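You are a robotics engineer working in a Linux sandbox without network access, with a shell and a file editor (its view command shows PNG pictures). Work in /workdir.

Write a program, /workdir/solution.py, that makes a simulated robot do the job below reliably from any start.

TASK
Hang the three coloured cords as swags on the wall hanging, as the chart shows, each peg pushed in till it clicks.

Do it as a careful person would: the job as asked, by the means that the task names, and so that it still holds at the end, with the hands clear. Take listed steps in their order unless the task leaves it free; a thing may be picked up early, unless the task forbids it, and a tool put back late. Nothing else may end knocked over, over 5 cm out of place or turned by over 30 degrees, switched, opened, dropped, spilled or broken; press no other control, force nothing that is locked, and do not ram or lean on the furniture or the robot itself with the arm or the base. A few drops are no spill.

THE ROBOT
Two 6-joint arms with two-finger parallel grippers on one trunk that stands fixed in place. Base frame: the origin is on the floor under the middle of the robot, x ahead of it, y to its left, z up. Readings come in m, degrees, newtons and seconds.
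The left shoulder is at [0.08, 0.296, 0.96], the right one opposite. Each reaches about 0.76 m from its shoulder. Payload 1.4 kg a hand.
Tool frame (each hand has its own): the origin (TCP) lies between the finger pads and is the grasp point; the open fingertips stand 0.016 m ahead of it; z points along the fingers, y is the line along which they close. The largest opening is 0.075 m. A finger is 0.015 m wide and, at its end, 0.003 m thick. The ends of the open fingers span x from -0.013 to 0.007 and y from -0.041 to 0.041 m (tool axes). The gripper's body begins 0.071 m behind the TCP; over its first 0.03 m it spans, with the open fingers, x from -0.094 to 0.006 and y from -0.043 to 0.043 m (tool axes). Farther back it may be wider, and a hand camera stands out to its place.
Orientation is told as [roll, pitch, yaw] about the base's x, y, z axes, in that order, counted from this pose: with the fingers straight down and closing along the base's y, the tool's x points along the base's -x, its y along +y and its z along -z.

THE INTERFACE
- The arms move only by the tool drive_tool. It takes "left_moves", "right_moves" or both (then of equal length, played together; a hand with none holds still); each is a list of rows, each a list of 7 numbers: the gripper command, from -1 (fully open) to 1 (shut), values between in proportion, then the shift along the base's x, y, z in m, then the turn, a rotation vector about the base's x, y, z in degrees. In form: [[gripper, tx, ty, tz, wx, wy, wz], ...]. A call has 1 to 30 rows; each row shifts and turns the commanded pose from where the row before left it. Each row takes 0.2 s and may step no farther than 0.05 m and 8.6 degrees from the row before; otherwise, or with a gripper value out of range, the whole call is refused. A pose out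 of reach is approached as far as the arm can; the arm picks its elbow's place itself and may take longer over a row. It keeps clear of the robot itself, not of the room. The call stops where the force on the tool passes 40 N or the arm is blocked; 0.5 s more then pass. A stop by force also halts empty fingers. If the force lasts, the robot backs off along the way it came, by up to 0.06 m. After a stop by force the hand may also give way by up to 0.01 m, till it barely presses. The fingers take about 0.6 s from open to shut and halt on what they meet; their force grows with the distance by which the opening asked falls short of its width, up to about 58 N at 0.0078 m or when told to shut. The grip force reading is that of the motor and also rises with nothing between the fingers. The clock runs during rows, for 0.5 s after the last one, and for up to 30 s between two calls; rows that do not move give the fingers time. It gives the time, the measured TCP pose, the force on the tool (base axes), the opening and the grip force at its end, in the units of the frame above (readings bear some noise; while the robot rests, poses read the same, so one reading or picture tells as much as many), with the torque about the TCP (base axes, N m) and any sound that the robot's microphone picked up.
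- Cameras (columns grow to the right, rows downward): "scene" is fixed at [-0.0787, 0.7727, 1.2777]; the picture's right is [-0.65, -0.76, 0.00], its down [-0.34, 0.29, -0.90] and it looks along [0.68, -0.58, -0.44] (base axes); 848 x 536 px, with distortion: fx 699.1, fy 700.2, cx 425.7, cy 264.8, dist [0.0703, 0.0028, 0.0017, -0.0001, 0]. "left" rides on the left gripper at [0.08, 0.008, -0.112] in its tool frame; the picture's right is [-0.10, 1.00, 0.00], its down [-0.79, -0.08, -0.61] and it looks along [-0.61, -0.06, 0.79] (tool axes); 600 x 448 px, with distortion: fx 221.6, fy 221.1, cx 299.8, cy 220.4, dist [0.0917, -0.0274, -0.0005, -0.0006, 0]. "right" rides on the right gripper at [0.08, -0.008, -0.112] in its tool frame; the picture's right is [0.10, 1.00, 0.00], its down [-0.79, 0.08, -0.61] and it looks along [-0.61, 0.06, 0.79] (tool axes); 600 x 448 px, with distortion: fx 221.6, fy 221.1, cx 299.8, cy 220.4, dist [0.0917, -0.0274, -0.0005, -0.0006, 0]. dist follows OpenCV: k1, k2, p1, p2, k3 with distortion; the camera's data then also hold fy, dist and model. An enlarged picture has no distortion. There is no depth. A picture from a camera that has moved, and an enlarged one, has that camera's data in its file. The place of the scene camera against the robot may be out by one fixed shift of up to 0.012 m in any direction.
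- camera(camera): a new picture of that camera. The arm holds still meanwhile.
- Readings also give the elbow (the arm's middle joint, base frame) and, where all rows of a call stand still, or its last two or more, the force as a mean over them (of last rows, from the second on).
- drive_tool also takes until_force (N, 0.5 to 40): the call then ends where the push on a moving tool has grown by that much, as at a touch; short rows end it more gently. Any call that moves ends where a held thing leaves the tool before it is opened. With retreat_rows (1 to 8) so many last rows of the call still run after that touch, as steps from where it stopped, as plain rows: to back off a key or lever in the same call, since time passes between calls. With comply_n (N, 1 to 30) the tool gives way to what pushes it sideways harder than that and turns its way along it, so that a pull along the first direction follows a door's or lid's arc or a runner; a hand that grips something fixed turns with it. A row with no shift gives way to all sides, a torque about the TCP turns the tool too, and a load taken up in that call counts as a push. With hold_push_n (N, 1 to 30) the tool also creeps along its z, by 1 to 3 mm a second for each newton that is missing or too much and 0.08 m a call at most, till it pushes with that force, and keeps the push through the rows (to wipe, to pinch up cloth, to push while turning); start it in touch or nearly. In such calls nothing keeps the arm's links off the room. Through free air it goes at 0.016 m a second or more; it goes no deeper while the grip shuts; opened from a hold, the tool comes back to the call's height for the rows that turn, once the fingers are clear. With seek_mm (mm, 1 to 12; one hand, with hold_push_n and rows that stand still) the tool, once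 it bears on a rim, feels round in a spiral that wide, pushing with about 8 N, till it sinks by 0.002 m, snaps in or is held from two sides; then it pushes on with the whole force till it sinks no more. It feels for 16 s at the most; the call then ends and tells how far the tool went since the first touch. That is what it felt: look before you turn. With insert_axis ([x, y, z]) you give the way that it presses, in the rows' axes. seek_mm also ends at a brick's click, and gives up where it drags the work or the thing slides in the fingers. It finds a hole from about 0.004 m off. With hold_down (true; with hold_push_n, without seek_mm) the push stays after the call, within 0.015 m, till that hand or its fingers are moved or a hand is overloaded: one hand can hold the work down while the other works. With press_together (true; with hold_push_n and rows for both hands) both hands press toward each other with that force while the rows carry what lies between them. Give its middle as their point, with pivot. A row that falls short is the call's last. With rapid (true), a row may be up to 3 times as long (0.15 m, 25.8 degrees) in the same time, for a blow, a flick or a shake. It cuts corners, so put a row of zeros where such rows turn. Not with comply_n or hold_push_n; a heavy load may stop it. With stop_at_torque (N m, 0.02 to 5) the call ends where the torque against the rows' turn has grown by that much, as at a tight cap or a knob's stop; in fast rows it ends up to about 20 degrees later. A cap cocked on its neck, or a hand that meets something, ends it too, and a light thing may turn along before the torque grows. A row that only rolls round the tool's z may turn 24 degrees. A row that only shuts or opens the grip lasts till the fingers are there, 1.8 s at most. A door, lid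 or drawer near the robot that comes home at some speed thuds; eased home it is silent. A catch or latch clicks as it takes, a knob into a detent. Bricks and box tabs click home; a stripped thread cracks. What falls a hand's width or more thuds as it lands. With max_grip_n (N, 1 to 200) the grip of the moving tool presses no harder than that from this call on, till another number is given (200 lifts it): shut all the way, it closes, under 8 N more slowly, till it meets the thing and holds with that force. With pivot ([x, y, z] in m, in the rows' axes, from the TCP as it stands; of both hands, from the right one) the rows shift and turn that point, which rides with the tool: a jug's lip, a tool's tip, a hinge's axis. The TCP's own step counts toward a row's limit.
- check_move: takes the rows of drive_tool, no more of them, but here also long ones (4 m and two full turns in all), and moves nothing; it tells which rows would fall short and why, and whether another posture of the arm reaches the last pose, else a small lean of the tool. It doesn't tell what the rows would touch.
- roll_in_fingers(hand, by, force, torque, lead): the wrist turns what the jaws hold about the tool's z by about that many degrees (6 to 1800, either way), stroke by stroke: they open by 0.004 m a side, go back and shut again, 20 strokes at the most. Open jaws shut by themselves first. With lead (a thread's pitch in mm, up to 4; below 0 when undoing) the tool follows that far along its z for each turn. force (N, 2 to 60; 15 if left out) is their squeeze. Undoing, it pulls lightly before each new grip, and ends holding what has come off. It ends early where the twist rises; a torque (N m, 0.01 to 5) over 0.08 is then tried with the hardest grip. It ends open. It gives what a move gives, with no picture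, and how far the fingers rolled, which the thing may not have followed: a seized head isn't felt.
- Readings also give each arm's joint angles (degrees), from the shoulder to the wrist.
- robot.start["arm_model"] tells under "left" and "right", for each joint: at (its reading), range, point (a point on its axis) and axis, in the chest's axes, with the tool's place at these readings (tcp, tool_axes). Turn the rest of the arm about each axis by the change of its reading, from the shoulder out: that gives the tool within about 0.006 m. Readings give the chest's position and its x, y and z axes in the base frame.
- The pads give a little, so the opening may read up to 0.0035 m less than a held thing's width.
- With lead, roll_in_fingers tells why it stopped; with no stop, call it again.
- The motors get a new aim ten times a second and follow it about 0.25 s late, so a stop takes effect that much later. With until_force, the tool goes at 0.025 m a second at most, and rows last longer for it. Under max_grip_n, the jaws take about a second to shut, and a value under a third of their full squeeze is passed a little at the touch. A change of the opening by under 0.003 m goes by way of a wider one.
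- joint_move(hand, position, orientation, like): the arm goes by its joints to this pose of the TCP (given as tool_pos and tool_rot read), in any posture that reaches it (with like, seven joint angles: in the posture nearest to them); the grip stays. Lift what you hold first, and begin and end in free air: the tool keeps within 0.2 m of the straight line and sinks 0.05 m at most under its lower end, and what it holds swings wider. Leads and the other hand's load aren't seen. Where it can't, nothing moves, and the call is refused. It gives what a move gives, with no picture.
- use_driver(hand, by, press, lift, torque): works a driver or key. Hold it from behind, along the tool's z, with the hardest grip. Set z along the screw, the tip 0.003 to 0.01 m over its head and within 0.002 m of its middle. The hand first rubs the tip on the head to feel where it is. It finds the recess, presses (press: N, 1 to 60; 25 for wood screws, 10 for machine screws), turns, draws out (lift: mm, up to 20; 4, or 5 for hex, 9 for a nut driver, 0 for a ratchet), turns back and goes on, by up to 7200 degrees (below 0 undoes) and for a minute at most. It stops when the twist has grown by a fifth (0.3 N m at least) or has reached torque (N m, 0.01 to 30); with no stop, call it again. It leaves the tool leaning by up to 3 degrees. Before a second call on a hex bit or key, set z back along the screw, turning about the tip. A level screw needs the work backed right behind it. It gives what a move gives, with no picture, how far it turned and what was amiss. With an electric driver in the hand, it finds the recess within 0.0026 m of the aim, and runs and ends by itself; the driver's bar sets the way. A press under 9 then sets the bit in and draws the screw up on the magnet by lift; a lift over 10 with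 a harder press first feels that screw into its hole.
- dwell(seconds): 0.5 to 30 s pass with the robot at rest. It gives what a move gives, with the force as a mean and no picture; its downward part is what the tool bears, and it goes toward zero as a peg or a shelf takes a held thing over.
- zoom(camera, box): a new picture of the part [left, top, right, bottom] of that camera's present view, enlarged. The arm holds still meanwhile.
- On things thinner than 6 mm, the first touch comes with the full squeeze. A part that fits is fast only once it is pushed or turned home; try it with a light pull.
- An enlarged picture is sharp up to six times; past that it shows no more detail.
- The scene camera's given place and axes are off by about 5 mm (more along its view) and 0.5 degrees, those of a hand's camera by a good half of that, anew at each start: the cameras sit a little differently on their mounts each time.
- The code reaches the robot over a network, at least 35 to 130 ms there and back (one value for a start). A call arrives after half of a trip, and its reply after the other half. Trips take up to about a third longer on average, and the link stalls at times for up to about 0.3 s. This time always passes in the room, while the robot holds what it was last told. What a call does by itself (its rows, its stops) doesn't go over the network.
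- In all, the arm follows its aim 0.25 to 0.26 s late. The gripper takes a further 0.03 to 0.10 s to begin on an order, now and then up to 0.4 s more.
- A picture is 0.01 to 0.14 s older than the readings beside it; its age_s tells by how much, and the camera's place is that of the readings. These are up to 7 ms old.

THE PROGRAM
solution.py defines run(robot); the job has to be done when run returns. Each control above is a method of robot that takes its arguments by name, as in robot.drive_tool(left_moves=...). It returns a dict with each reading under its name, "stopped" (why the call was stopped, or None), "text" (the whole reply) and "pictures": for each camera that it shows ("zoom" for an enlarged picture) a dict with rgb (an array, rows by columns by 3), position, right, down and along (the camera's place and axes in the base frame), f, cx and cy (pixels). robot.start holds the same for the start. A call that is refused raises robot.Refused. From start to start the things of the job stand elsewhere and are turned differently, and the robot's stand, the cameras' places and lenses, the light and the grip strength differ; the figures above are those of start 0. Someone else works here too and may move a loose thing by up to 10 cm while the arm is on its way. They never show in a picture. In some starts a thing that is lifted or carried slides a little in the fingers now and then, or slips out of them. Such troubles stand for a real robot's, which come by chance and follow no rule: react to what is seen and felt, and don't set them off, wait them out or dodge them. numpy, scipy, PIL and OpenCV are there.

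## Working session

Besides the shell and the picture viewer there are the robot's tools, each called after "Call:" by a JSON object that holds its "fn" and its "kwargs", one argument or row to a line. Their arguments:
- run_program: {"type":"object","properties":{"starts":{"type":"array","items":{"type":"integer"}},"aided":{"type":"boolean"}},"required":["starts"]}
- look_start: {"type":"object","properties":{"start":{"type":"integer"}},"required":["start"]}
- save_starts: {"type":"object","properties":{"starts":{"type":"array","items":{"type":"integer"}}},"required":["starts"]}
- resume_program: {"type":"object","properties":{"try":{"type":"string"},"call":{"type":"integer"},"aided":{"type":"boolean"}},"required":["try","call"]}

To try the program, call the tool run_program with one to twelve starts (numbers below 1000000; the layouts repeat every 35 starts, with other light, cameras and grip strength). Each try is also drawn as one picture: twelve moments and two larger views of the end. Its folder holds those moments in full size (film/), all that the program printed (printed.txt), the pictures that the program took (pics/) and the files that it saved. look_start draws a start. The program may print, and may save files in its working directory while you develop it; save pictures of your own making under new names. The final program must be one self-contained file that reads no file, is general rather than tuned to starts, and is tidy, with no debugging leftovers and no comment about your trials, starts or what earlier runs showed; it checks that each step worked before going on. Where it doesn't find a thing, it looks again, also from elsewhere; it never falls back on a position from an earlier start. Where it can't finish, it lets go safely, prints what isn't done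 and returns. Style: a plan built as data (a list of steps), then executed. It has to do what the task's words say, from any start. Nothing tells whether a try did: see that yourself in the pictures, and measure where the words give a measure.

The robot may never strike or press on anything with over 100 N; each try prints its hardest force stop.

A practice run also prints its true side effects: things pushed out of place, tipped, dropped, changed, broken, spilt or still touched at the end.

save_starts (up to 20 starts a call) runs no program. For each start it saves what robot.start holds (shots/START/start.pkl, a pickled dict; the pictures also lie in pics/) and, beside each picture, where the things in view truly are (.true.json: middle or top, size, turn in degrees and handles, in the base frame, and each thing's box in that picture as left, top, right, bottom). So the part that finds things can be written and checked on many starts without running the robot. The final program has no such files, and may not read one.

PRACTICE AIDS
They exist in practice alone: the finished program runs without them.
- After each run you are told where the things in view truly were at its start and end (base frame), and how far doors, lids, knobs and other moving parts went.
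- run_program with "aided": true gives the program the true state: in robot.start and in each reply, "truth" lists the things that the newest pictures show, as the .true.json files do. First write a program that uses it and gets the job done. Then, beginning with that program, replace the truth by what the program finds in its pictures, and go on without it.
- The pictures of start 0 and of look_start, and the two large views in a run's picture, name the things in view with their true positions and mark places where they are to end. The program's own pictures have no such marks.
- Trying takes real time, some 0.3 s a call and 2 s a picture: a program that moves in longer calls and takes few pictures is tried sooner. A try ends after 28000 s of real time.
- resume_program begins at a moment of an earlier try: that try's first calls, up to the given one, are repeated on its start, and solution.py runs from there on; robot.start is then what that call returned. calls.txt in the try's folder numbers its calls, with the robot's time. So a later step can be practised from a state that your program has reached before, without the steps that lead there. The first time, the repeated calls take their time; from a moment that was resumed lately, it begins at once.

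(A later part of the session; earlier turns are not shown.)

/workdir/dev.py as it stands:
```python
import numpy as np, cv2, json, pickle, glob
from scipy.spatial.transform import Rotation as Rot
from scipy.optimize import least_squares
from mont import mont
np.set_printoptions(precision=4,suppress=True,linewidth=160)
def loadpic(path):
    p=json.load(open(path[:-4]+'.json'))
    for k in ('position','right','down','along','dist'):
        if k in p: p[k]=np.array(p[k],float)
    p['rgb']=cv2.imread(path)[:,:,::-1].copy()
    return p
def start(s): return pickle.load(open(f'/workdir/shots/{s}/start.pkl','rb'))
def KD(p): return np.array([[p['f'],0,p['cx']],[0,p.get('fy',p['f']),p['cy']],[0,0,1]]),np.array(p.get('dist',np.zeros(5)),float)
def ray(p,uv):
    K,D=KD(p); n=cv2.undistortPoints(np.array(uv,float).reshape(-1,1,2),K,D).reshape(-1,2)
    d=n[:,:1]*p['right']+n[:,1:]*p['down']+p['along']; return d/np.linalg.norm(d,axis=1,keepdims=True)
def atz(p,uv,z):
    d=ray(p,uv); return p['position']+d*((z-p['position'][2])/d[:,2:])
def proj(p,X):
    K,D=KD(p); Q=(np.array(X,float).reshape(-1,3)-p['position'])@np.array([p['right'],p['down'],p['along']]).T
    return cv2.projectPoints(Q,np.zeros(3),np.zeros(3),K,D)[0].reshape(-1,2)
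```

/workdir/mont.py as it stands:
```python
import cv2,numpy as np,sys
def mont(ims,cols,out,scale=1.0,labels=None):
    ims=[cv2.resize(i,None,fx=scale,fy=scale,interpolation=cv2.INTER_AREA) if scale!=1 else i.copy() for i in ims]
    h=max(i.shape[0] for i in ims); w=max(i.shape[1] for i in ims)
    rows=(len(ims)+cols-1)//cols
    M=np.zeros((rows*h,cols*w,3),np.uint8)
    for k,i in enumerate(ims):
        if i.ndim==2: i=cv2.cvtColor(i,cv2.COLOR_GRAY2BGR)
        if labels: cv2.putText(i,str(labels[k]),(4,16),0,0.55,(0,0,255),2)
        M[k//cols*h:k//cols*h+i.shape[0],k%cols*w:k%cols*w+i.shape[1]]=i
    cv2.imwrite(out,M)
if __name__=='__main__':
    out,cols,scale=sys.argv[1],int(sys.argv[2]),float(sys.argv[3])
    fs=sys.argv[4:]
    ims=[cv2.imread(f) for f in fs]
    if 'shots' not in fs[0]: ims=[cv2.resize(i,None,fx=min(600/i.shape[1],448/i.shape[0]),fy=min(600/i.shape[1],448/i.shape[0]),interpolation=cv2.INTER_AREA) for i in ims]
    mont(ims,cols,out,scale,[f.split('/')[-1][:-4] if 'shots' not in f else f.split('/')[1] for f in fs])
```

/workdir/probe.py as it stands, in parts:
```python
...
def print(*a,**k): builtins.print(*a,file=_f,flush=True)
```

View /workdir/v/a.png

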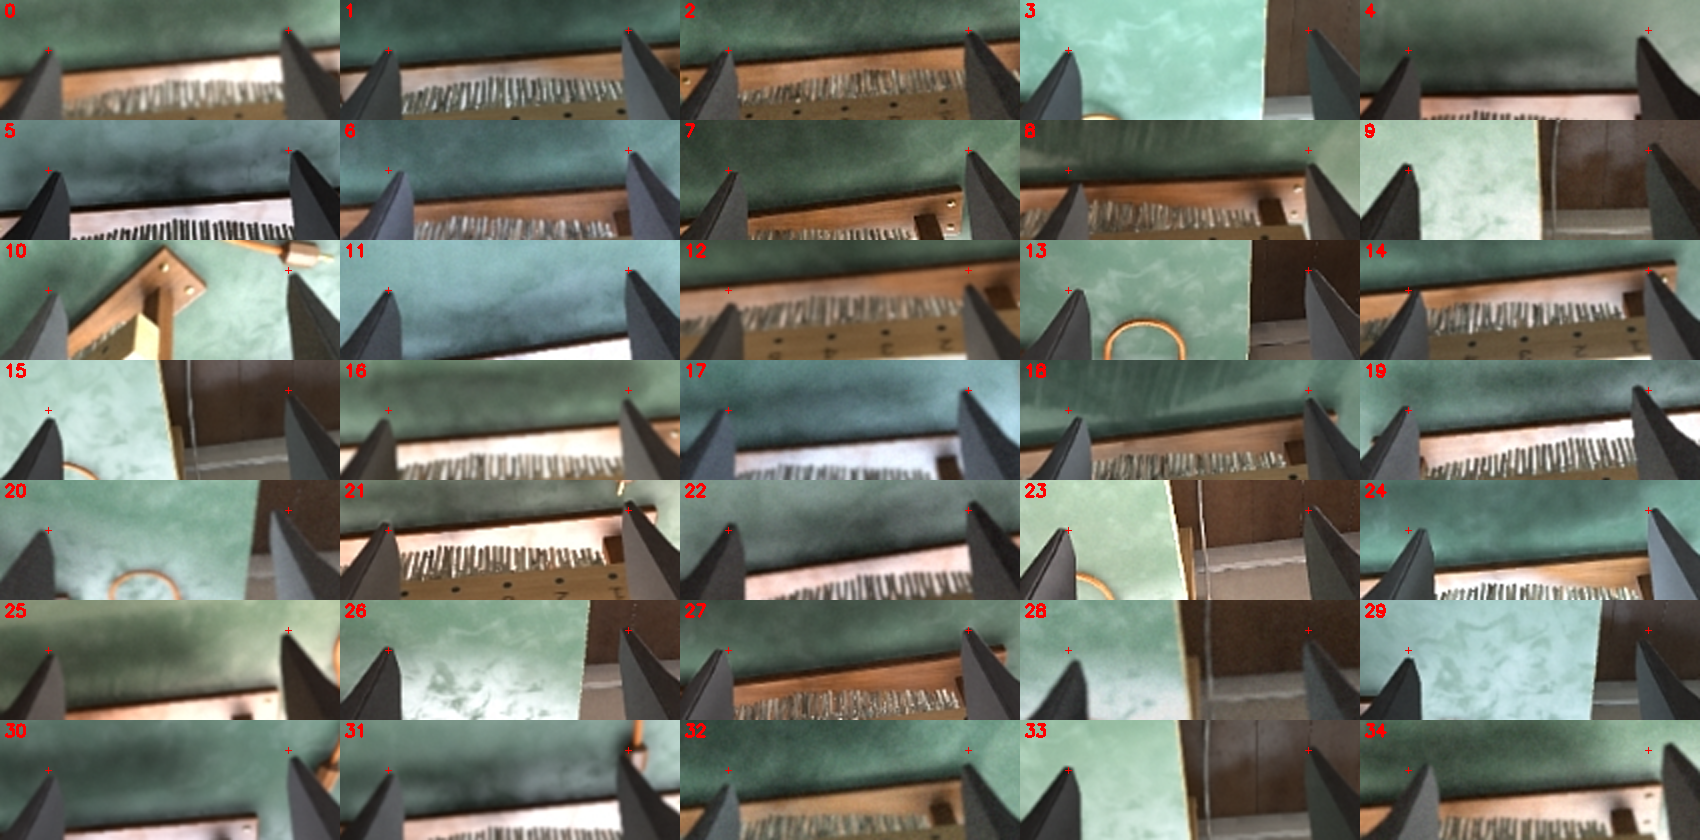

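View /workdir/v/b.png

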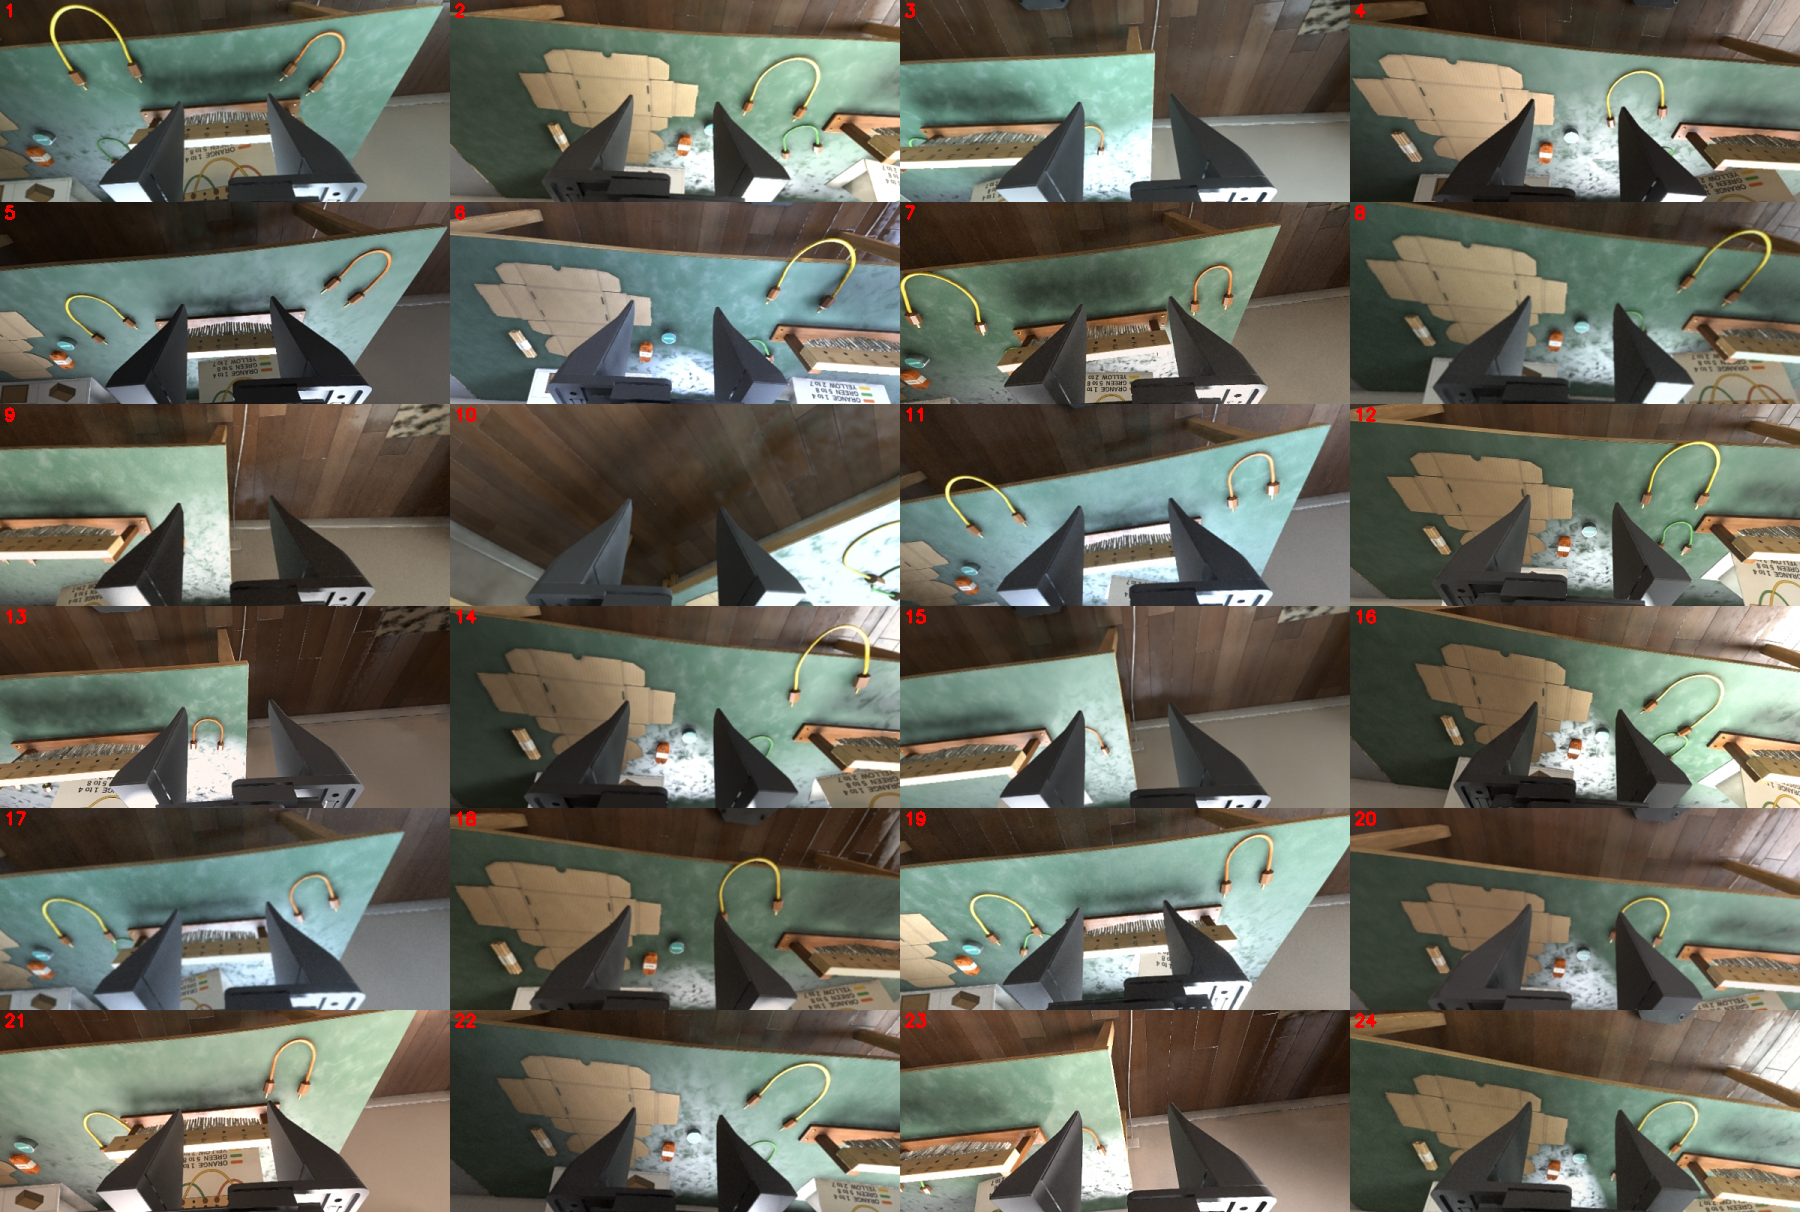

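```bash
cd /workdir; cat > src/a_head.py <<'E'
"""Hangs the three coloured cords as swags on the wall hanging.

Every peg is found and gripped by the hand's camera, lined up with its hole by the
same camera, and pushed along its own axis till the microphone hears the click.
Lengths are in metres and angles in radians, unless a name says otherwise.
"""
from collections import namedtuple
from itertools import combinations

import cv2
import numpy as np
from scipy import ndimage
from scipy.optimize import least_squares
from scipy.spatial.transform import Rotation

DEG = np.pi / 180
UP = np.array([0.0, 0.0, 1.0])
E
cat > src/b_geom.py <<'E'
# ---------------------------------------------------------------- geometry

def unit(v):
    v = np.asarray(v, float)
    return v / (np.linalg.norm(v, axis=-1, keepdims=True) + 1e-12)


def length(v):
    return np.linalg.norm(v, axis=-1)


def turn(rotvec):
    return Rotation.from_rotvec(rotvec).as_matrix()


def turn_between(first, second):
    return Rotation.from_matrix(second @ first.T).as_rotvec()


def heading(v):
    return np.arctan2(v[1], v[0])


def wrapped(angle):
    return (angle + np.pi) % (2 * np.pi) - np.pi


def squared_up(axes):
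    u, _, vt = np.linalg.svd(np.asarray(axes, float))
    return u @ vt


class Pose:
    """A place `p` and three axes, the columns of `R`."""

    def __init__(self, p, R=None):
        self.p = np.array(p, float)
        self.R = np.eye(3) if R is None else np.array(R, float)

    @staticmethod
    def level(p, yaw):
        return Pose(p, turn(yaw * UP))

    @property
    def yaw(self):
        return heading(self.R[:, 0])

    def __matmul__(self, other):
        return Pose(self.world(other.p), self.R @ other.R)

    def inverse(self):
        return Pose(-self.R.T @ self.p, self.R.T)

    def world(self, points):
        return np.asarray(points, float) @ self.R.T + self.p

    def local(self, points):
        return (np.asarray(points, float) - self.p) @ self.R

    def shifted(self, by):
        return Pose(self.p + by, self.R)

    def nudged(self, step):
        return Pose(self.p + step[:3], turn(step[3:]) @ self.R)

    def step_to(self, other):
        return np.r_[other.p - self.p, turn_between(self.R, other.R)]


def spread(shift_axes, shifts, turn_axes, turns):
    """The doubt about a pose: each column is one standard deviation of a nudge."""
    doubt = np.zeros((6, 6))
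    doubt[:3, :3] = shift_axes * np.asarray(shifts)
    doubt[3:, 3:] = turn_axes * np.asarray(turns)
    return doubt


def axes_along(direction):
    """Axes with x along the direction and y level."""
    x = unit(direction)
    y = unit(np.cross(UP, x) + [0, 1e-6, 0])
    return np.column_stack([x, y, np.cross(x, y)])
E
cat > src/c_view.py <<'E'
# ---------------------------------------------------------------- pictures

def sample(image, uv):
    """Bilinear values of the image at pixel places of any shape."""
    flat = np.asarray(uv, np.float32).reshape(-1, 2)
    rows = np.resize(flat, (len(flat) // 512 + 1, 512, 2))
    got = cv2.remap(image, rows, None, cv2.INTER_LINEAR, borderMode=cv2.BORDER_REPLICATE)
    return got.reshape((-1,) + image.shape[2:])[:len(flat)].reshape(uv.shape[:-1] + image.shape[2:])


def ramp(value, low, high):
    return np.clip((value - low) / (high - low), 0, 1)


def brownness(rgb):
    """How much each pixel looks like the wood of a peg, from 0 to 1."""
    r, g, b = np.moveaxis(np.log(rgb + 8), -1, 0)
    return (ramp(r - g, 0.03, 0.16) * ramp((r - g) - 0.45 * (g - b), -0.03, 0.05)).astype(np.float32)


class View:
    """An undistorted picture and the camera that took it."""
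    EDGE_BINS = 12

    def __init__(self, picture, correction=(0, 0, 0)):
        self.rgb = np.asarray(picture["rgb"], np.float32)
        axes = squared_up(np.column_stack([picture[k] for k in ("right", "down", "along")]))
        self.camera = Pose(picture["position"] + axes @ correction, axes)
        self.f = picture["f"]
        self.centre = np.array([picture["cx"], picture["cy"]])
        self.size = np.array(self.rgb.shape[1::-1])
        self.soft = cv2.GaussianBlur(self.rgb, (0, 0), 1.1)
        self.tone = np.log(self.soft + 25)
        self.brown = brownness(self.soft)
        self._edge_gaps = None

    def project(self, points):
        q = self.camera.local(points)
        return self.f * q[..., :2] / np.maximum(q[..., 2:], 1e-3) + self.centre

    def rays(self, uv):
        flat = (np.asarray(uv, float) - self.centre) / self.f
        return unit(np.concatenate([flat, np.ones_like(flat[..., :1])], -1) @ self.camera.R.T)

    def at_height(self, uv, z):
        rays = self.rays(uv)
        return self.camera.p + rays * (z - self.camera.p[2]) / np.minimum(rays[..., 2:], -1e-3)

    def shows(self, uv, margin=2):
        return np.all((uv >= margin) & (uv <= self.size - 1 - margin), axis=-1)

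    def scale_at(self, point):
        """Pixels per metre at that place."""
        return self.f / max(self.camera.local(point)[2], 0.02)

    def edge_gaps(self):
        """For each direction, every pixel's distance from the nearest edge that runs that way."""
        if self._edge_gaps is None:
            gx, gy = (cv2.Sobel(self.tone, cv2.CV_32F, *d) / 8 for d in ((1, 0), (0, 1)))
            xx, xy, yy = (cv2.GaussianBlur((a * b).mean(2), (0, 0), 1.0)
                          for a, b in ((gx, gx), (gx, gy), (gy, gy)))
            angle = 0.5 * np.arctan2(2 * xy, xx - yy)
            power = np.sqrt(np.hypot(2 * xy, xx - yy))
            grid = np.dstack(np.meshgrid(*map(np.arange, self.size)))
            across = np.dstack([np.cos(angle), np.sin(angle)])
            crest = (power >= sample(power, grid + across)) & (power >= sample(power, grid - across))
            crest &= power > max(0.009, 3.5 * np.percentile(power[power > 1e-4], 25))
            gaps = []
            for k in range(self.EDGE_BINS):
                mine = crest & (np.cos(2 * angle - 2 * np.pi * k / self.EDGE_BINS) > np.cos(36 * DEG))
                gaps.append(cv2.distanceTransform((~mine).astype(np.uint8), cv2.DIST_L2, 3))
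            self._edge_gaps = np.minimum(gaps, 99)
        return self._edge_gaps

    def gap_to_edge(self, uv, along):
        """Distance in pixels from each place to an edge that runs in the given direction."""
        angle = np.arctan2(along[..., 0], -along[..., 1])
        k = np.rint(angle * self.EDGE_BINS / np.pi).astype(int) % self.EDGE_BINS
        at = np.clip(np.rint(uv), 0, self.size - 1).astype(int)
        return np.where(self.shows(uv), self.edge_gaps()[k, at[..., 1], at[..., 0]], 99)

    def snap(self, uv, normals, reach):
        """The nearest clear edge along each normal: its offset in pixels, and a weight."""
        steps = np.arange(-reach - 1, reach + 1.01, 0.5)
        tones = sample(self.tone, uv[:, None] + steps[:, None] * normals[:, None])
        slope = length(tones[:, 2:] - tones[:, :-2]) / np.sqrt(3)
        before, here, after = slope[:, :-2], slope[:, 1:-1], slope[:, 2:]
        steps = steps[2:-2]
        clear = ramp(here, 0.008, 0.03) * (here >= before) * (here >= after)
        best = np.argmax(clear * here ** 0.3 * np.exp(-(steps / reach) ** 2), axis=1)
        before, here, after, clear = (a[np.arange(len(uv)), best] for a in (before, here, after, clear))
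        fine = 0.25 * (after - before) / (2 * here - before - after + 1e-9)
        return steps[best] + np.clip(fine, -0.5, 0.5), clear


def settle_on_edges(view, pose, prior, doubt, edges_of, reaches):
    """Moves a pose till the model's edges lie on those of the picture.

    `edges_of(pose)` gives points on the visible edges and their directions, in the model's axes.
    """
    whiten = np.linalg.inv(doubt)
    for reach in reaches:
        points, tangents = edges_of(pose)
        uv = view.project(pose.world(points))
        along = unit(view.project(pose.world(points + 1e-4 * tangents)) - uv)
        normals = along[:, ::-1] * [-1, 1]
        offset, weight = view.snap(uv, normals, reach)
        weight = weight * view.shows(uv, reach + 2)
        slopes = np.column_stack([
            ((view.project(pose.nudged(0.01 * d).world(points)) - uv) * normals).sum(1) / 0.01 for d in doubt.T])
        away = whiten @ prior.step_to(pose)
        step = np.zeros(6)
        for _ in range(4):
            w = 0.3 * weight / (1 + ((offset - slopes @ step) / (0.35 * reach)) ** 2) ** 2
            step = np.linalg.solve(slopes.T @ (w[:, None] * slopes) + np.eye(6), slopes.T @ (w * offset) - away)
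        pose = pose.nudged(doubt @ step)
    return pose
E
cat > src/d_peg.py <<'E'
# ---------------------------------------------------------------- pegs

class PegShape:
    """A peg's eight-sided head and its pin. x runs along the pin, from the peg's middle."""
    RINGS = ((-0.024, 0.005), (-0.018, 0.010), (0.006, 0.010), (0.009, 0.007))
    REAR, SHOULDER, TIP = -0.024, 0.009, 0.024
    HEAD = np.array([-0.007, 0.0, 0.0])
    RADIUS, PIN_RADIUS = 0.010, 0.003

    def __init__(self):
        angles = (np.arange(8) + 0.5) * np.pi / 4
        around = np.column_stack([0 * angles, np.cos(angles), np.sin(angles)]) / np.cos(np.pi / 8)
        corner = np.array([around * r + [x, 0, 0] for x, r in self.RINGS])
        beside = np.roll(corner, -1, axis=1)
        facet = unit(np.cross(beside[:-1] - corner[:-1], corner[1:] - corner[:-1]))
        end = np.tile([1.0, 0, 0], (1, 8, 1))
        facet = np.concatenate([-end, facet, end])
        edges = [(corner[i, k], beside[i, k], facet[i, k], facet[i + 1, k]) for i in range(4) for k in range(8)]
        edges += [(corner[i, k], corner[i + 1, k], facet[i + 1, k], facet[i + 1, k - 1])
                  for i in range(3) for k in range(8)]
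        self.sparse, self.dense = (self._dotted(edges, gap) for gap in (0.0035, 0.001))

    @staticmethod
    def _dotted(edges, gap):
        dots = []
        for a, b, one, other in edges:
            count = max(1, round(length(b - a) / gap))
            dots += [(a + (b - a) * (i + 0.7) / (count + 0.4), unit(b - a), one, other) for i in range(count)]
        return [np.array(column) for column in zip(*dots)]

    def seen_from(self, eyes, dots, held):
        """For eyes in the peg's axes: edge points, directions, which show, and which are outline."""
        points, tangents, one, other = dots
        faces = [eyes @ n.T - (points * n).sum(1) > 0.03 * length(eyes)[:, None] for n in (one, other)]
        shown, outline = faces[0] | faces[1], faces[0] ^ faces[1]
        shown &= (points[:, 0] > self.REAR + 1e-4) | outline | (points[:, 2] > 0.001)
        if held:
            shown &= (np.abs(points[:, 1]) < 0.0099) | (points[:, 2] > 0.003) | (points[:, 0] < -0.017)
        count = len(eyes)
        side = unit(np.cross([1.0, 0, 0], eyes))[:, None] * self.PIN_RADIUS
        spots = np.outer(np.linspace(self.SHOULDER + 0.002, self.TIP - 0.003, len(points) // 36), [1, 0, 0])
        pin = np.concatenate([spots + side, spots - side], axis=1)
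        hidden_to = self.RINGS[2][0] - 0.011 * eyes[:, :1] / length(eyes[:, 1:])[:, None]
        return (np.concatenate([np.broadcast_to(points, (count,) + points.shape), pin], axis=1),
                np.concatenate([tangents, np.tile([1.0, 0, 0], (pin.shape[1], 1))]),
                np.concatenate([shown, pin[..., 0] > hidden_to], axis=1),
                np.concatenate([outline & shown, np.zeros(pin.shape[:2], bool)], axis=1))

    def match(self, view, places, turns, slack, held):
        """For many poses: the share of edges found within `slack` pixels, and the outline's contrast."""
        eyes = np.einsum("nji,nj->ni", turns, view.camera.p - places)
        points, tangents, shown, outline = self.seen_from(eyes, self.sparse, held)
        used = shown.any(0)
        points, tangents, shown, outline = points[:, used], tangents[used], shown[:, used], outline[:, used]
        back = turns.transpose(0, 2, 1)
        world = points @ back + places[:, None]
        uv = view.project(world)
        along = view.project(world + 1e-3 * tangents @ back) - uv
        weight = shown * length(along)
        found = (weight / (1 + (view.gap_to_edge(uv, along) / slack) ** 2)).sum(1) / (weight.sum(1) + 1e-9)
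        outward = uv - view.project(turns @ self.HEAD + places)[:, None]
        step = sample(view.brown, uv - 0.15 * outward) - sample(view.brown, uv + 0.15 * outward)
        return found, (step * weight * outline).sum(1) / ((weight * outline).sum(1) + 1e-9)

    def fit(self, view, prior, doubt, held=False):
        """The peg's pose near a guess, and how well the picture bears it out (0 to 1)."""
        rng = np.random.default_rng(0)
        millimetre = view.scale_at(prior.p) * 1e-3

        def merit(z, slack_mm):
            steps = z @ doubt.T
            found, contrast = self.match(view, prior.p + steps[:, :3], turn(steps[:, 3:]) @ prior.R,
                                         max(1.2, slack_mm * millimetre), held)
            return found + (0.1 if held else 0.3 * min(1, slack_mm)) * contrast - 0.004 * (z ** 2).sum(1)

        z = 1.2 * rng.standard_normal((1500, 6))
        z = z[np.argsort(-merit(z, 1.8))[:16]]
        for slack_mm, kept in ((1.8, 16), (1.5, 16), (1.2, 12), (1.0, 12), (0.8, 10), (0.6, 8), (0.5, 6), (0.4, 5)):
            sight = axes_along(prior.p - view.camera.p)
            stride = slack_mm * spread(sight, (4e-3, 6e-4, 6e-4), prior.R, (4 * DEG, 2.5 * DEG, 2.5 * DEG))
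            jumps = np.clip(rng.standard_normal((len(z), 36, 6)) @ np.linalg.solve(doubt, stride).T, -0.8, 0.8)
            jumps[:, 0] = 0
            tried = z[:, None] + jumps
            merits = merit(tried.reshape(-1, 6), slack_mm).reshape(len(z), -1)
            z = tried[np.arange(len(z)), merits.argmax(1)][np.argsort(-merits.max(1))[:kept]]
        poses = [self.polish(view, prior.nudged(doubt @ one), prior, doubt, held) for one in z]
        z = np.array([np.linalg.solve(doubt, prior.step_to(pose)) for pose in poses])
        best = poses[int(np.argmax(merit(z, 0.2)))]
        return best, self.quality(view, best, held)

    def polish(self, view, pose, prior, doubt, held):
        def edges_of(now):
            points, tangents, shown, _ = self.seen_from(now.local(view.camera.p)[None], self.dense, held)
            return points[0, shown[0]], tangents[shown[0]]

        wide = max(2.5, 1e-3 * view.scale_at(pose.p))
        return settle_on_edges(view, pose, prior, doubt, edges_of, (wide, wide, max(2, wide / 2), 2.5, 2))

    def quality(self, view, pose, held=False):
        slack = max(1.2, 2e-4 * view.scale_at(pose.p))
        return float(self.match(view, pose.p[None], pose.R[None], slack, held)[0][0])


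PEG = PegShape()
E
cat > build.py <<'E'
import glob,sys
s='\n\n'.join(open(f).read() for f in sorted(glob.glob('/workdir/src/*.py')))
open('/workdir/lib.py','w').write(s)
E
cat >> dev.py <<'E'
def drawpeg(im,v,pose,col=(0,255,255),held=False):
    from lib import PEG
    pts,_,sh,_=PEG.seen_from(pose.local(v.camera.p)[None],PEG.dense,held)
    for u in v.project(pose.world(pts[0,sh[0]])):
        if v.shows(u): im[int(round(u[1])),int(round(u[0]))]=col; im[int(round(u[1]))+1,int(round(u[0]))]=col
def bgr(v): return v.rgb[:,:,::-1].astype(np.uint8).copy()
def crop(im,c,r,out=300):
    M=np.array([[out/2/r,0,out/2-c[0]*out/2/r],[0,out/2/r,out/2-c[1]*out/2/r]]); return cv2.warpAffine(im,M,(out,out))
E
python3 build.py; cat > t1.py <<'E'
from dev import *
from lib import *
import time
C=[('008','031',[0.489,0.455,0.731],50,0),('005','009',[0.55,0.543,0.73],-4,0),('005','010',[0.55,0.543,0.73],-4,0),('005','010',[0.544,0.459,0.73],-4,0),('005','012',[0.55,0.543,0.73],-4,0),('004','003',[0.55,0.543,0.73],-4,0),('006','034',[0.488,0.456,0.73],50,0),
('005','015',[0.55,0.547,0.73],-5,1),('005','018',[0.547,0.546,0.799],-5,1),('005','028',[0.482,0.374,0.814],-1,1),('006','036',[0.491,0.373,0.821],-1,1),('006','041',[0.494,0.372,0.805],0,1)]
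ims=[];F=[]
for r,n,p,y,h in C:
    v=View(loadpic(f'runs/{r}_start0/pics/{n}_zoom.png')); pr=Pose.level(p,y*DEG); d=length(pr.p-v.camera.p)
    t=time.time(); D=spread(axes_along(pr.p-v.camera.p),(0.04*d,.005,.005),pr.R,(15*DEG,6*DEG,10*DEG))
    q,s=PEG.fit(v,pr,D,h); print(n,round(time.time()-t,2),round(s,2),(q.p-pr.p)*1000,turn_between(pr.R,q.R)@pr.R/DEG,round(length(q.p-v.camera.p)/d,3))
    im=bgr(v);drawpeg(im,v,q,held=h);ims.append(crop(im,v.project(q.p),v.scale_at(q.p)*(0.028 if not h else .02)));F.append((v,q,h,s))
mont(ims,6,'v/a.png')
pickle.dump(F,open('v/F.pkl','wb'))
E
python3 t1.py
```

```text
031 0.47 0.55 [-7.2473 18.686   7.9516] [-0.1176 -1.3395 -0.2693] 0.98
009 0.28 0.69 [-3.5203 -2.6576 -1.2997] [-1.5651  2.5174  0.4108] 0.988
010 0.37 0.73 [-31.0089  26.7464  30.6859] [ 0.363   1.8428 -0.81  ] 0.943
010 0.34 0.76 [-30.7624  30.1171  29.7364] [ 0.4514  1.7897 -1.2354] 0.943
012 0.25 0.63 [-2.6265 -2.357  -2.019 ] [-1.549   2.1523  0.4676] 0.993
003 0.25 0.55 [-10.0651  -1.4613  -0.9433] [2.1466 0.029  0.5576] 0.983
034 0.3 0.54 [  2.0789 -17.5642   4.4707] [ 2.6064  2.3734 -0.527 ] 0.961
015 0.25 0.56 [-2.5943 -1.1855 -1.9533] [-0.9499  1.5948  1.7022] 0.991
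018 0.24 0.64 [-2.362  -2.8853 -1.7541] [43.0837  2.9246  0.7814] 0.993
028 0.24 0.58 [-5.4322 -1.5092 -4.6983] [0.2943 2.3109 0.7691] 0.981
036 0.23 0.58 [-4.6613 -1.5531 -4.2654] [-0.2803  3.328   1.7491] 0.985
041 0.26 0.55 [-5.0285 -1.9163 -2.171 ] [-0.2152 12.8515  0.6644] 0.982
```

View /workdir/v/a.png

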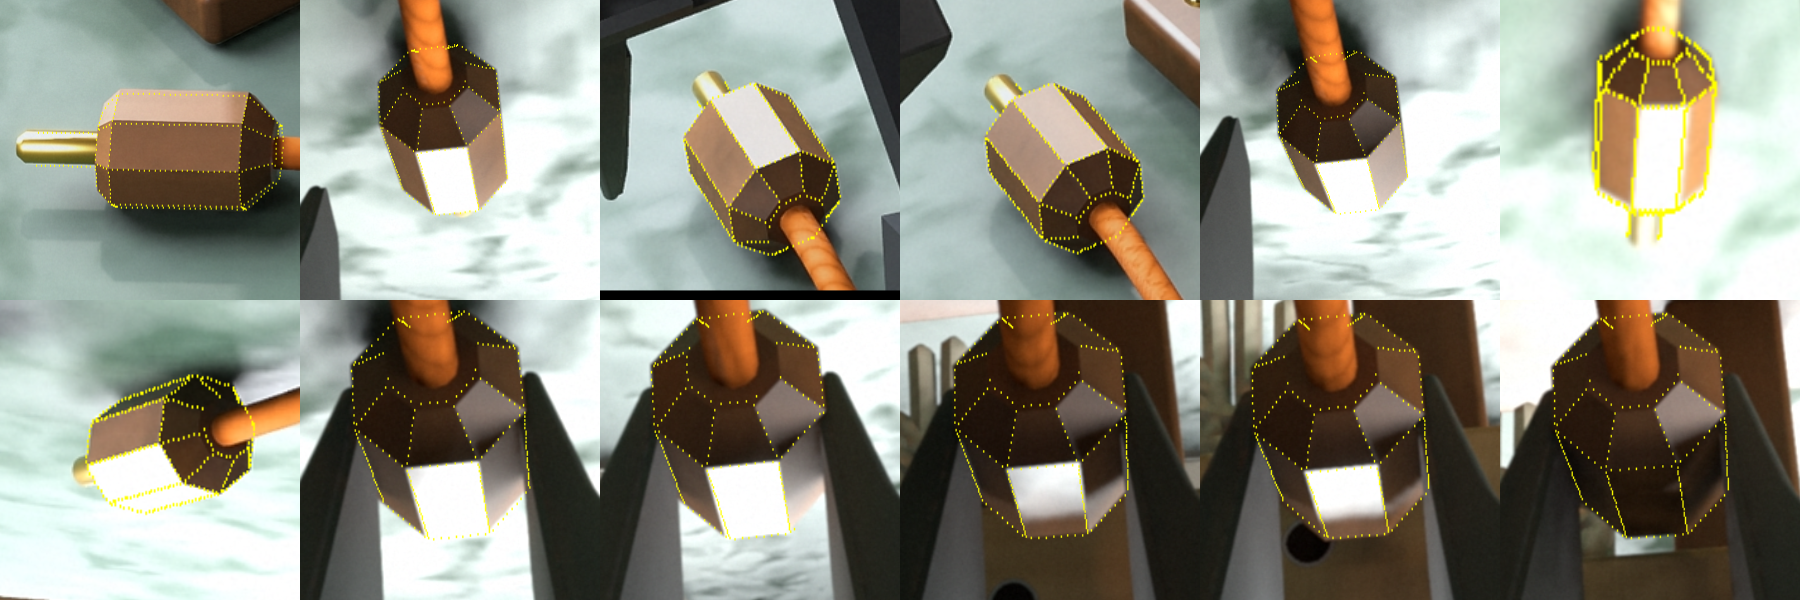

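```bash
cd /workdir; cat > t2.py <<'E'
from dev import *
import lib
from lib import *
F=pickle.load(open('v/F.pkl','rb'))
x=np.array([-.024,.005,-.018,.006,.009,.007,.010])
def shape(x):
    PegShape.RINGS=((x[0],x[1]),(x[2],x[6]),(x[3],x[6]),(x[4],x[5])); s=PegShape(); return s
od=PegShape._dotted
def fixed(edges,gap):
    dots=[]
    for i,(a,b,one,other) in enumerate(edges):
        count=14 if 40<=i<48 else 6 if 8<=i<24 else 3
        dots += [(a + (b - a) * (j + 1) / (count + 1), unit(b - a), one, other) for j in range(count)]
    return [np.array(c) for c in zip(*dots)]
PegShape._dotted=staticmethod(fixed)
P=[f[1] for f in F]
for it in range(8):
    S=shape(x);obs=[]
    for (v,_,h,_),q in zip(F,P):
        pts,tn,sh,_=S.seen_from(q.local(v.camera.p)[None],S.dense,h); n=len(S.dense[0]); m=np.flatnonzero(sh[0,:n])
        uv=v.project(q.world(pts[0,m])); al=unit(v.project(q.world(pts[0,m]+1e-4*tn[m]))-uv); nr=al[:,::-1]*[-1,1]
        o,w=v.snap(uv,nr,5 if it<4 else 3); obs.append((m,uv+o[:,None]*nr,nr,w))
    def res(z):
        y=x.copy(); y[[0,1,3,4,5]]+=z[:5]*1e-3; pts=shape(y).dense[0]
        return np.concatenate([((f[0].project(q.nudged(z[5+6*i:11+6*i]*[1e-3,1e-3,1e-3,DEG,DEG,DEG]).world(pts[m]))-u)*nr).sum(1)*w for i,(f,q,(m,u,nr,w)) in enumerate(zip(F,P,obs))])
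    r=least_squares(res,np.zeros(5+6*len(F)),loss='cauchy',f_scale=0.6,max_nfev=8); z=r.x
    x[[0,1,3,4,5]]+=z[:5]*1e-3; P=[q.nudged(z[5+6*i:11+6*i]*[1e-3,1e-3,1e-3,DEG,DEG,DEG]) for i,q in enumerate(P)]
    if it>4: print(x*1000,np.median(np.abs(r.fun[r.fun!=0])))
T=[[0.489,0.455,0.731],[0.55,0.543,0.73],[0.55,0.543,0.73],[0.544,0.459,0.73],[0.55,0.543,0.73],[0.55,0.543,0.73],[0.488,0.456,0.73],[0.55,0.547,0.73],[0.547,0.546,0.799],[0.482,0.374,0.814],[0.491,0.373,0.821],[0.494,0.372,0.805]]
print([ (round(float(length(q.p-f[0].camera.p)/length(t-f[0].camera.p)),3),round(float(q.R[2,0]/DEG),1)) for f,q,t in zip(F,P,T)])
v,q=F[0][0],P[0]
side=unit(np.cross(q.R[:,0],v.camera.p-q.p))
g=np.dstack(np.meshgrid(np.arange(-30,30,.05),np.arange(-13,13,.05)))*1e-3
im=sample(v.rgb,v.project(q.p+g[...,:1]*q.R[:,0]+g[...,1:]*side))[:,:,::-1].astype(np.uint8).copy()
for k in range(-30,30): cv2.line(im,((k+30)*20,250 if k%5 else 230),((k+30)*20,260),(255,0,0))
for k in range(-5,6): cv2.line(im,(900,260+20*k),(920,260+20*k),(255,0,0))
cv2.imwrite('v/a.png',im)
E
python3 t2.py
```

```text
[-22.7255   5.2966 -18.       4.7993   7.669    7.3716  10.    ] 0.34747167206842544
[-22.7286   5.2899 -18.       4.8016   7.6583   7.4341  10.    ] 0.3543547045297271
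[-22.7226   5.2917 -18.       4.7994   7.6635   7.3896  10.    ] 0.3536510612414724
[(0.932, 1.2), (0.985, -1.0), (0.938, 1.0), (0.936, 0.9), (0.986, -1.1), (0.973, -0.1), (0.951, -1.7), (0.985, -1.2), (0.985, -1.4), (0.976, -1.1), (0.975, -1.3), (0.975, -11.7)]
```

View /workdir/v/a.png

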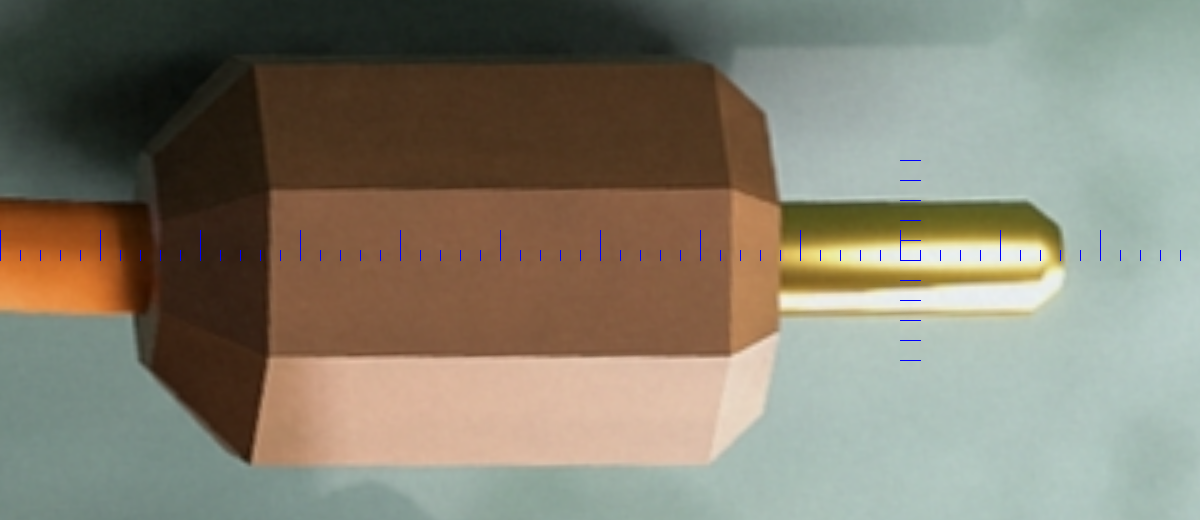

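```bash
cd /workdir; python3 - <<'E'
s=open('src/d_peg.py').read()
s=s.replace("((-0.024, 0.005), (-0.018, 0.010), (0.006, 0.010), (0.009, 0.007))","((-0.024, 0.0055), (-0.019, 0.0105), (0.005, 0.0105), (0.008, 0.0077))").replace("-0.024, 0.009, 0.024","-0.024, 0.008, 0.024").replace("= 0.010, 0.003","= 0.0105, 0.003")
open('src/d_peg.py','w').write(s)
E
cat > src/e_stand.py <<'E'
# ---------------------------------------------------------------- the wall hanging

# Its axes: the origin is the middle of the row of holes, x points into the bar, y to hole 1.
HOLE_PITCH = 0.045
HOLES = np.array([[0, (3.5 - i) * HOLE_PITCH, 0] for i in range(8)])


def dark_dots(view):
    """The middles of the solid, round, dark spots that lie on pale wood."""
    red = view.soft[..., 0] + 4
    paper = cv2.morphologyEx(red, cv2.MORPH_CLOSE, np.ones((1, int(view.f * 0.075) | 1), np.uint8))
    dots = []
    for level in (0.55, 0.7, 0.82):
        labels, _ = ndimage.label(red < level * paper)
        for number, box in enumerate(ndimage.find_objects(labels), 1):
            spots = np.argwhere(labels[box] == number)[:, ::-1] + [box[1].start, box[0].start]
            if not 9 <= len(spots) <= (view.f * 0.06) ** 2:
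                continue
            sizes, axes = np.linalg.eigh(np.cov(spots.T, bias=True) + np.eye(2) / 12)
            radii, middle = 2 * np.sqrt(sizes), spots.mean(0)
            if len(spots) < 0.9 * np.pi * radii.prod() or radii[0] < 0.38 * radii[1]:
                continue
            angles = np.linspace(0, 2 * np.pi, 20, endpoint=False)
            ring = middle + (np.column_stack([np.cos(angles), np.sin(angles)]) * (1.3 * radii + 2)) @ axes.T
            r, g, b = np.log(sample(view.soft, ring) + 8).T
            wooden = np.median(g - b) > 0.1 and -0.1 < np.median(r - g) < np.median(g - b) + 0.1
            if wooden and np.ptp(r) < 0.45 and view.shows(ring).all() and all(length(middle - d) > 4 for d in dots):
                dots.append(middle)
    return np.reshape(dots, (-1, 2))
E
python3 build.py; cat > t3.py <<'E'
from dev import *
from lib import *
V=[View(loadpic(f'runs/{r}_start0/pics/{n}_zoom.png')) for r,n in [('005','003'),('008','044'),('006','037'),('008','032'),('008','045'),('005','019')]]
for c in ('runs/005_start0/pics/002_left.png','runs/005_start0/pics/027_left.png'):
    p=loadpic(c);K,D=KD(p);K2=K.copy();K2[1,1]=K[0,0];p['rgb']=cv2.undistort(p['rgb'],K,D,None,K2);V.append(View(p))
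P=[];H=[]
for v in V:
    d=dark_dots(v); q=Pose.level([.526,.213,.82] if v.f>1000 else [.523,.21,.823],0)
    for it in range(2):
        D=length(v.project(q.world(HOLES))[:,None]-d); m=D.min(1)<v.scale_at(q.p)*(.015 if it==0 else .004); u=d[D.argmin(1)][m]
        S=np.array([.01,.01,.01,DEG,.3*DEG,DEG])*(.5 if v.f>1000 else 1)
        r=least_squares(lambda z:np.r_[(v.project(q.nudged(z*S).world(HOLES[m]))-u).ravel()*3,z],np.zeros(6),loss='soft_l1'); q=q.nudged(r.x*S)
    print(len(d),m.sum(),q.p,np.abs(r.fun[:-6]).max()/3); P.append(q);H.append((m,u))
# top,bottom,half,basex,basetop,table,basehalf,thick,basedepth
x=np.array([.033,-.0165,.1915,-.004,-.088,-.1,.2175,.022,.06])
def lines(x):
    t,b,h,bx,bt,tb,bh,th,bd=x
    L=[([0,-h,t],[0,h,t],60),([0,-h,b],[0,h,b],60),([0,h,b],[0,h,t],10),([0,-h,b],[0,-h,t],10),([bx,-bh,bt],[bx,bh,bt],60),([bx,-bh,tb],[bx,bh,tb],60),([bx,bh,bt],[bx+bd,bh,bt],10),([bx,-bh,bt],[bx+bd,-bh,bt],10),([th,-h,t],[th,h,t],40),([bx+bd,-bh,bt],[bx+bd,bh,bt],60)]
    return np.concatenate([np.linspace(a,b,n+2)[1:-1] for a,b,n in L]),np.concatenate([np.tile(unit(np.subtract(b,a)),(n,1)) for a,b,n in L])
for it in range(8):
    pts,tn=lines(x);obs=[]
    for v,q in zip(V,P):
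        uv=v.project(q.world(pts)); al=unit(v.project(q.world(pts+1e-4*tn))-uv); nr=al[:,::-1]*[-1,1]
        o,w=v.snap(uv,nr,max(2.5,v.scale_at(q.p)*(.005 if it<4 else .002))); w=w*v.shows(uv,8)
        if v.f<1000: w[-100:-60]=0
        obs.append((uv+o[:,None]*nr,nr,w/v.scale_at(q.p)*1000))
    def res(z):
        pts=lines(x+z[:9]*1e-3)[0];R=[]
        for i,(v,q,(u,nr,w),(m,hu)) in enumerate(zip(V,P,obs,H)):
            q=q.nudged(z[9+6*i:15+6*i]*[1e-3,1e-3,1e-3,DEG,DEG,DEG]); R+=[((v.project(q.world(pts))-u)*nr).sum(1)*w,np.tile((v.project(q.world(HOLES[m]))-hu).ravel()*.5,10)]
        return np.concatenate(R)
    z=least_squares(res,np.zeros(9+6*len(V)),loss='cauchy',f_scale=1 if it<4 else .4,max_nfev=12).x
    x+=z[:9]*1e-3; P=[q.nudged(z[9+6*i:15+6*i]*[1e-3,1e-3,1e-3,DEG,DEG,DEG]) for i,q in enumerate(P)]
print(x*1000);ims=[]
for v,q in zip(V,P):
    print(q.p,turn_between(np.eye(3),q.R)/DEG); im=bgr(v)
    for u in v.project(q.world(np.r_[lines(x)[0],HOLES])):
        if v.shows(u): cv2.circle(im,tuple(np.rint(u).astype(int).tolist()),1,(0,0,255),-1)
    ims.append(cv2.resize(im,(600,int(600*im.shape[0]/im.shape[1]))))
mont(ims[:6],3,'v/a.png')
E
python3 t3.py
```

```text
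19 7 [0.5185 0.2115 0.8134] 0.06075791473048753
18 6 [0.5209 0.2104 0.8132] 1.5124157870604336
24 4 [0.5223 0.2044 0.8175] 0.05797408342382937
39 5 [0.524  0.2138 0.8192] 0.11398022135438168
37 4 [0.5252 0.2127 0.8184] 0.11470865186925039
21 8 [0.5247 0.2134 0.8189] 0.14819468407333147
18 8 [0.5184 0.2111 0.813 ] 0.2154646091474035
17 6 [0.5228 0.2045 0.8168] 0.5306588880675065
[  32.1006  -16.653   192.4751    3.8916  -92.712  -105.7231  218.7116   24.5101   60.5662]
[0.5185 0.2115 0.8134] [-0.1405  3.5847  0.8594]
[0.5209 0.2102 0.813 ] [-0.3013  3.7765  0.9057]
[0.5225 0.2042 0.8174] [-0.7389  3.7208  0.6702]
[0.5192 0.2183 0.8229] [0.7019 1.3646 0.4233]
[0.5213 0.2163 0.8213] [0.6746 1.2558 0.3126]
[0.5208 0.2171 0.8221] [0.6847 1.2827 0.3606]
[0.5183 0.2112 0.8125] [-0.057   3.7004  0.9646]
[0.5232 0.2042 0.8164] [-0.7213  4.211   0.7462]
```

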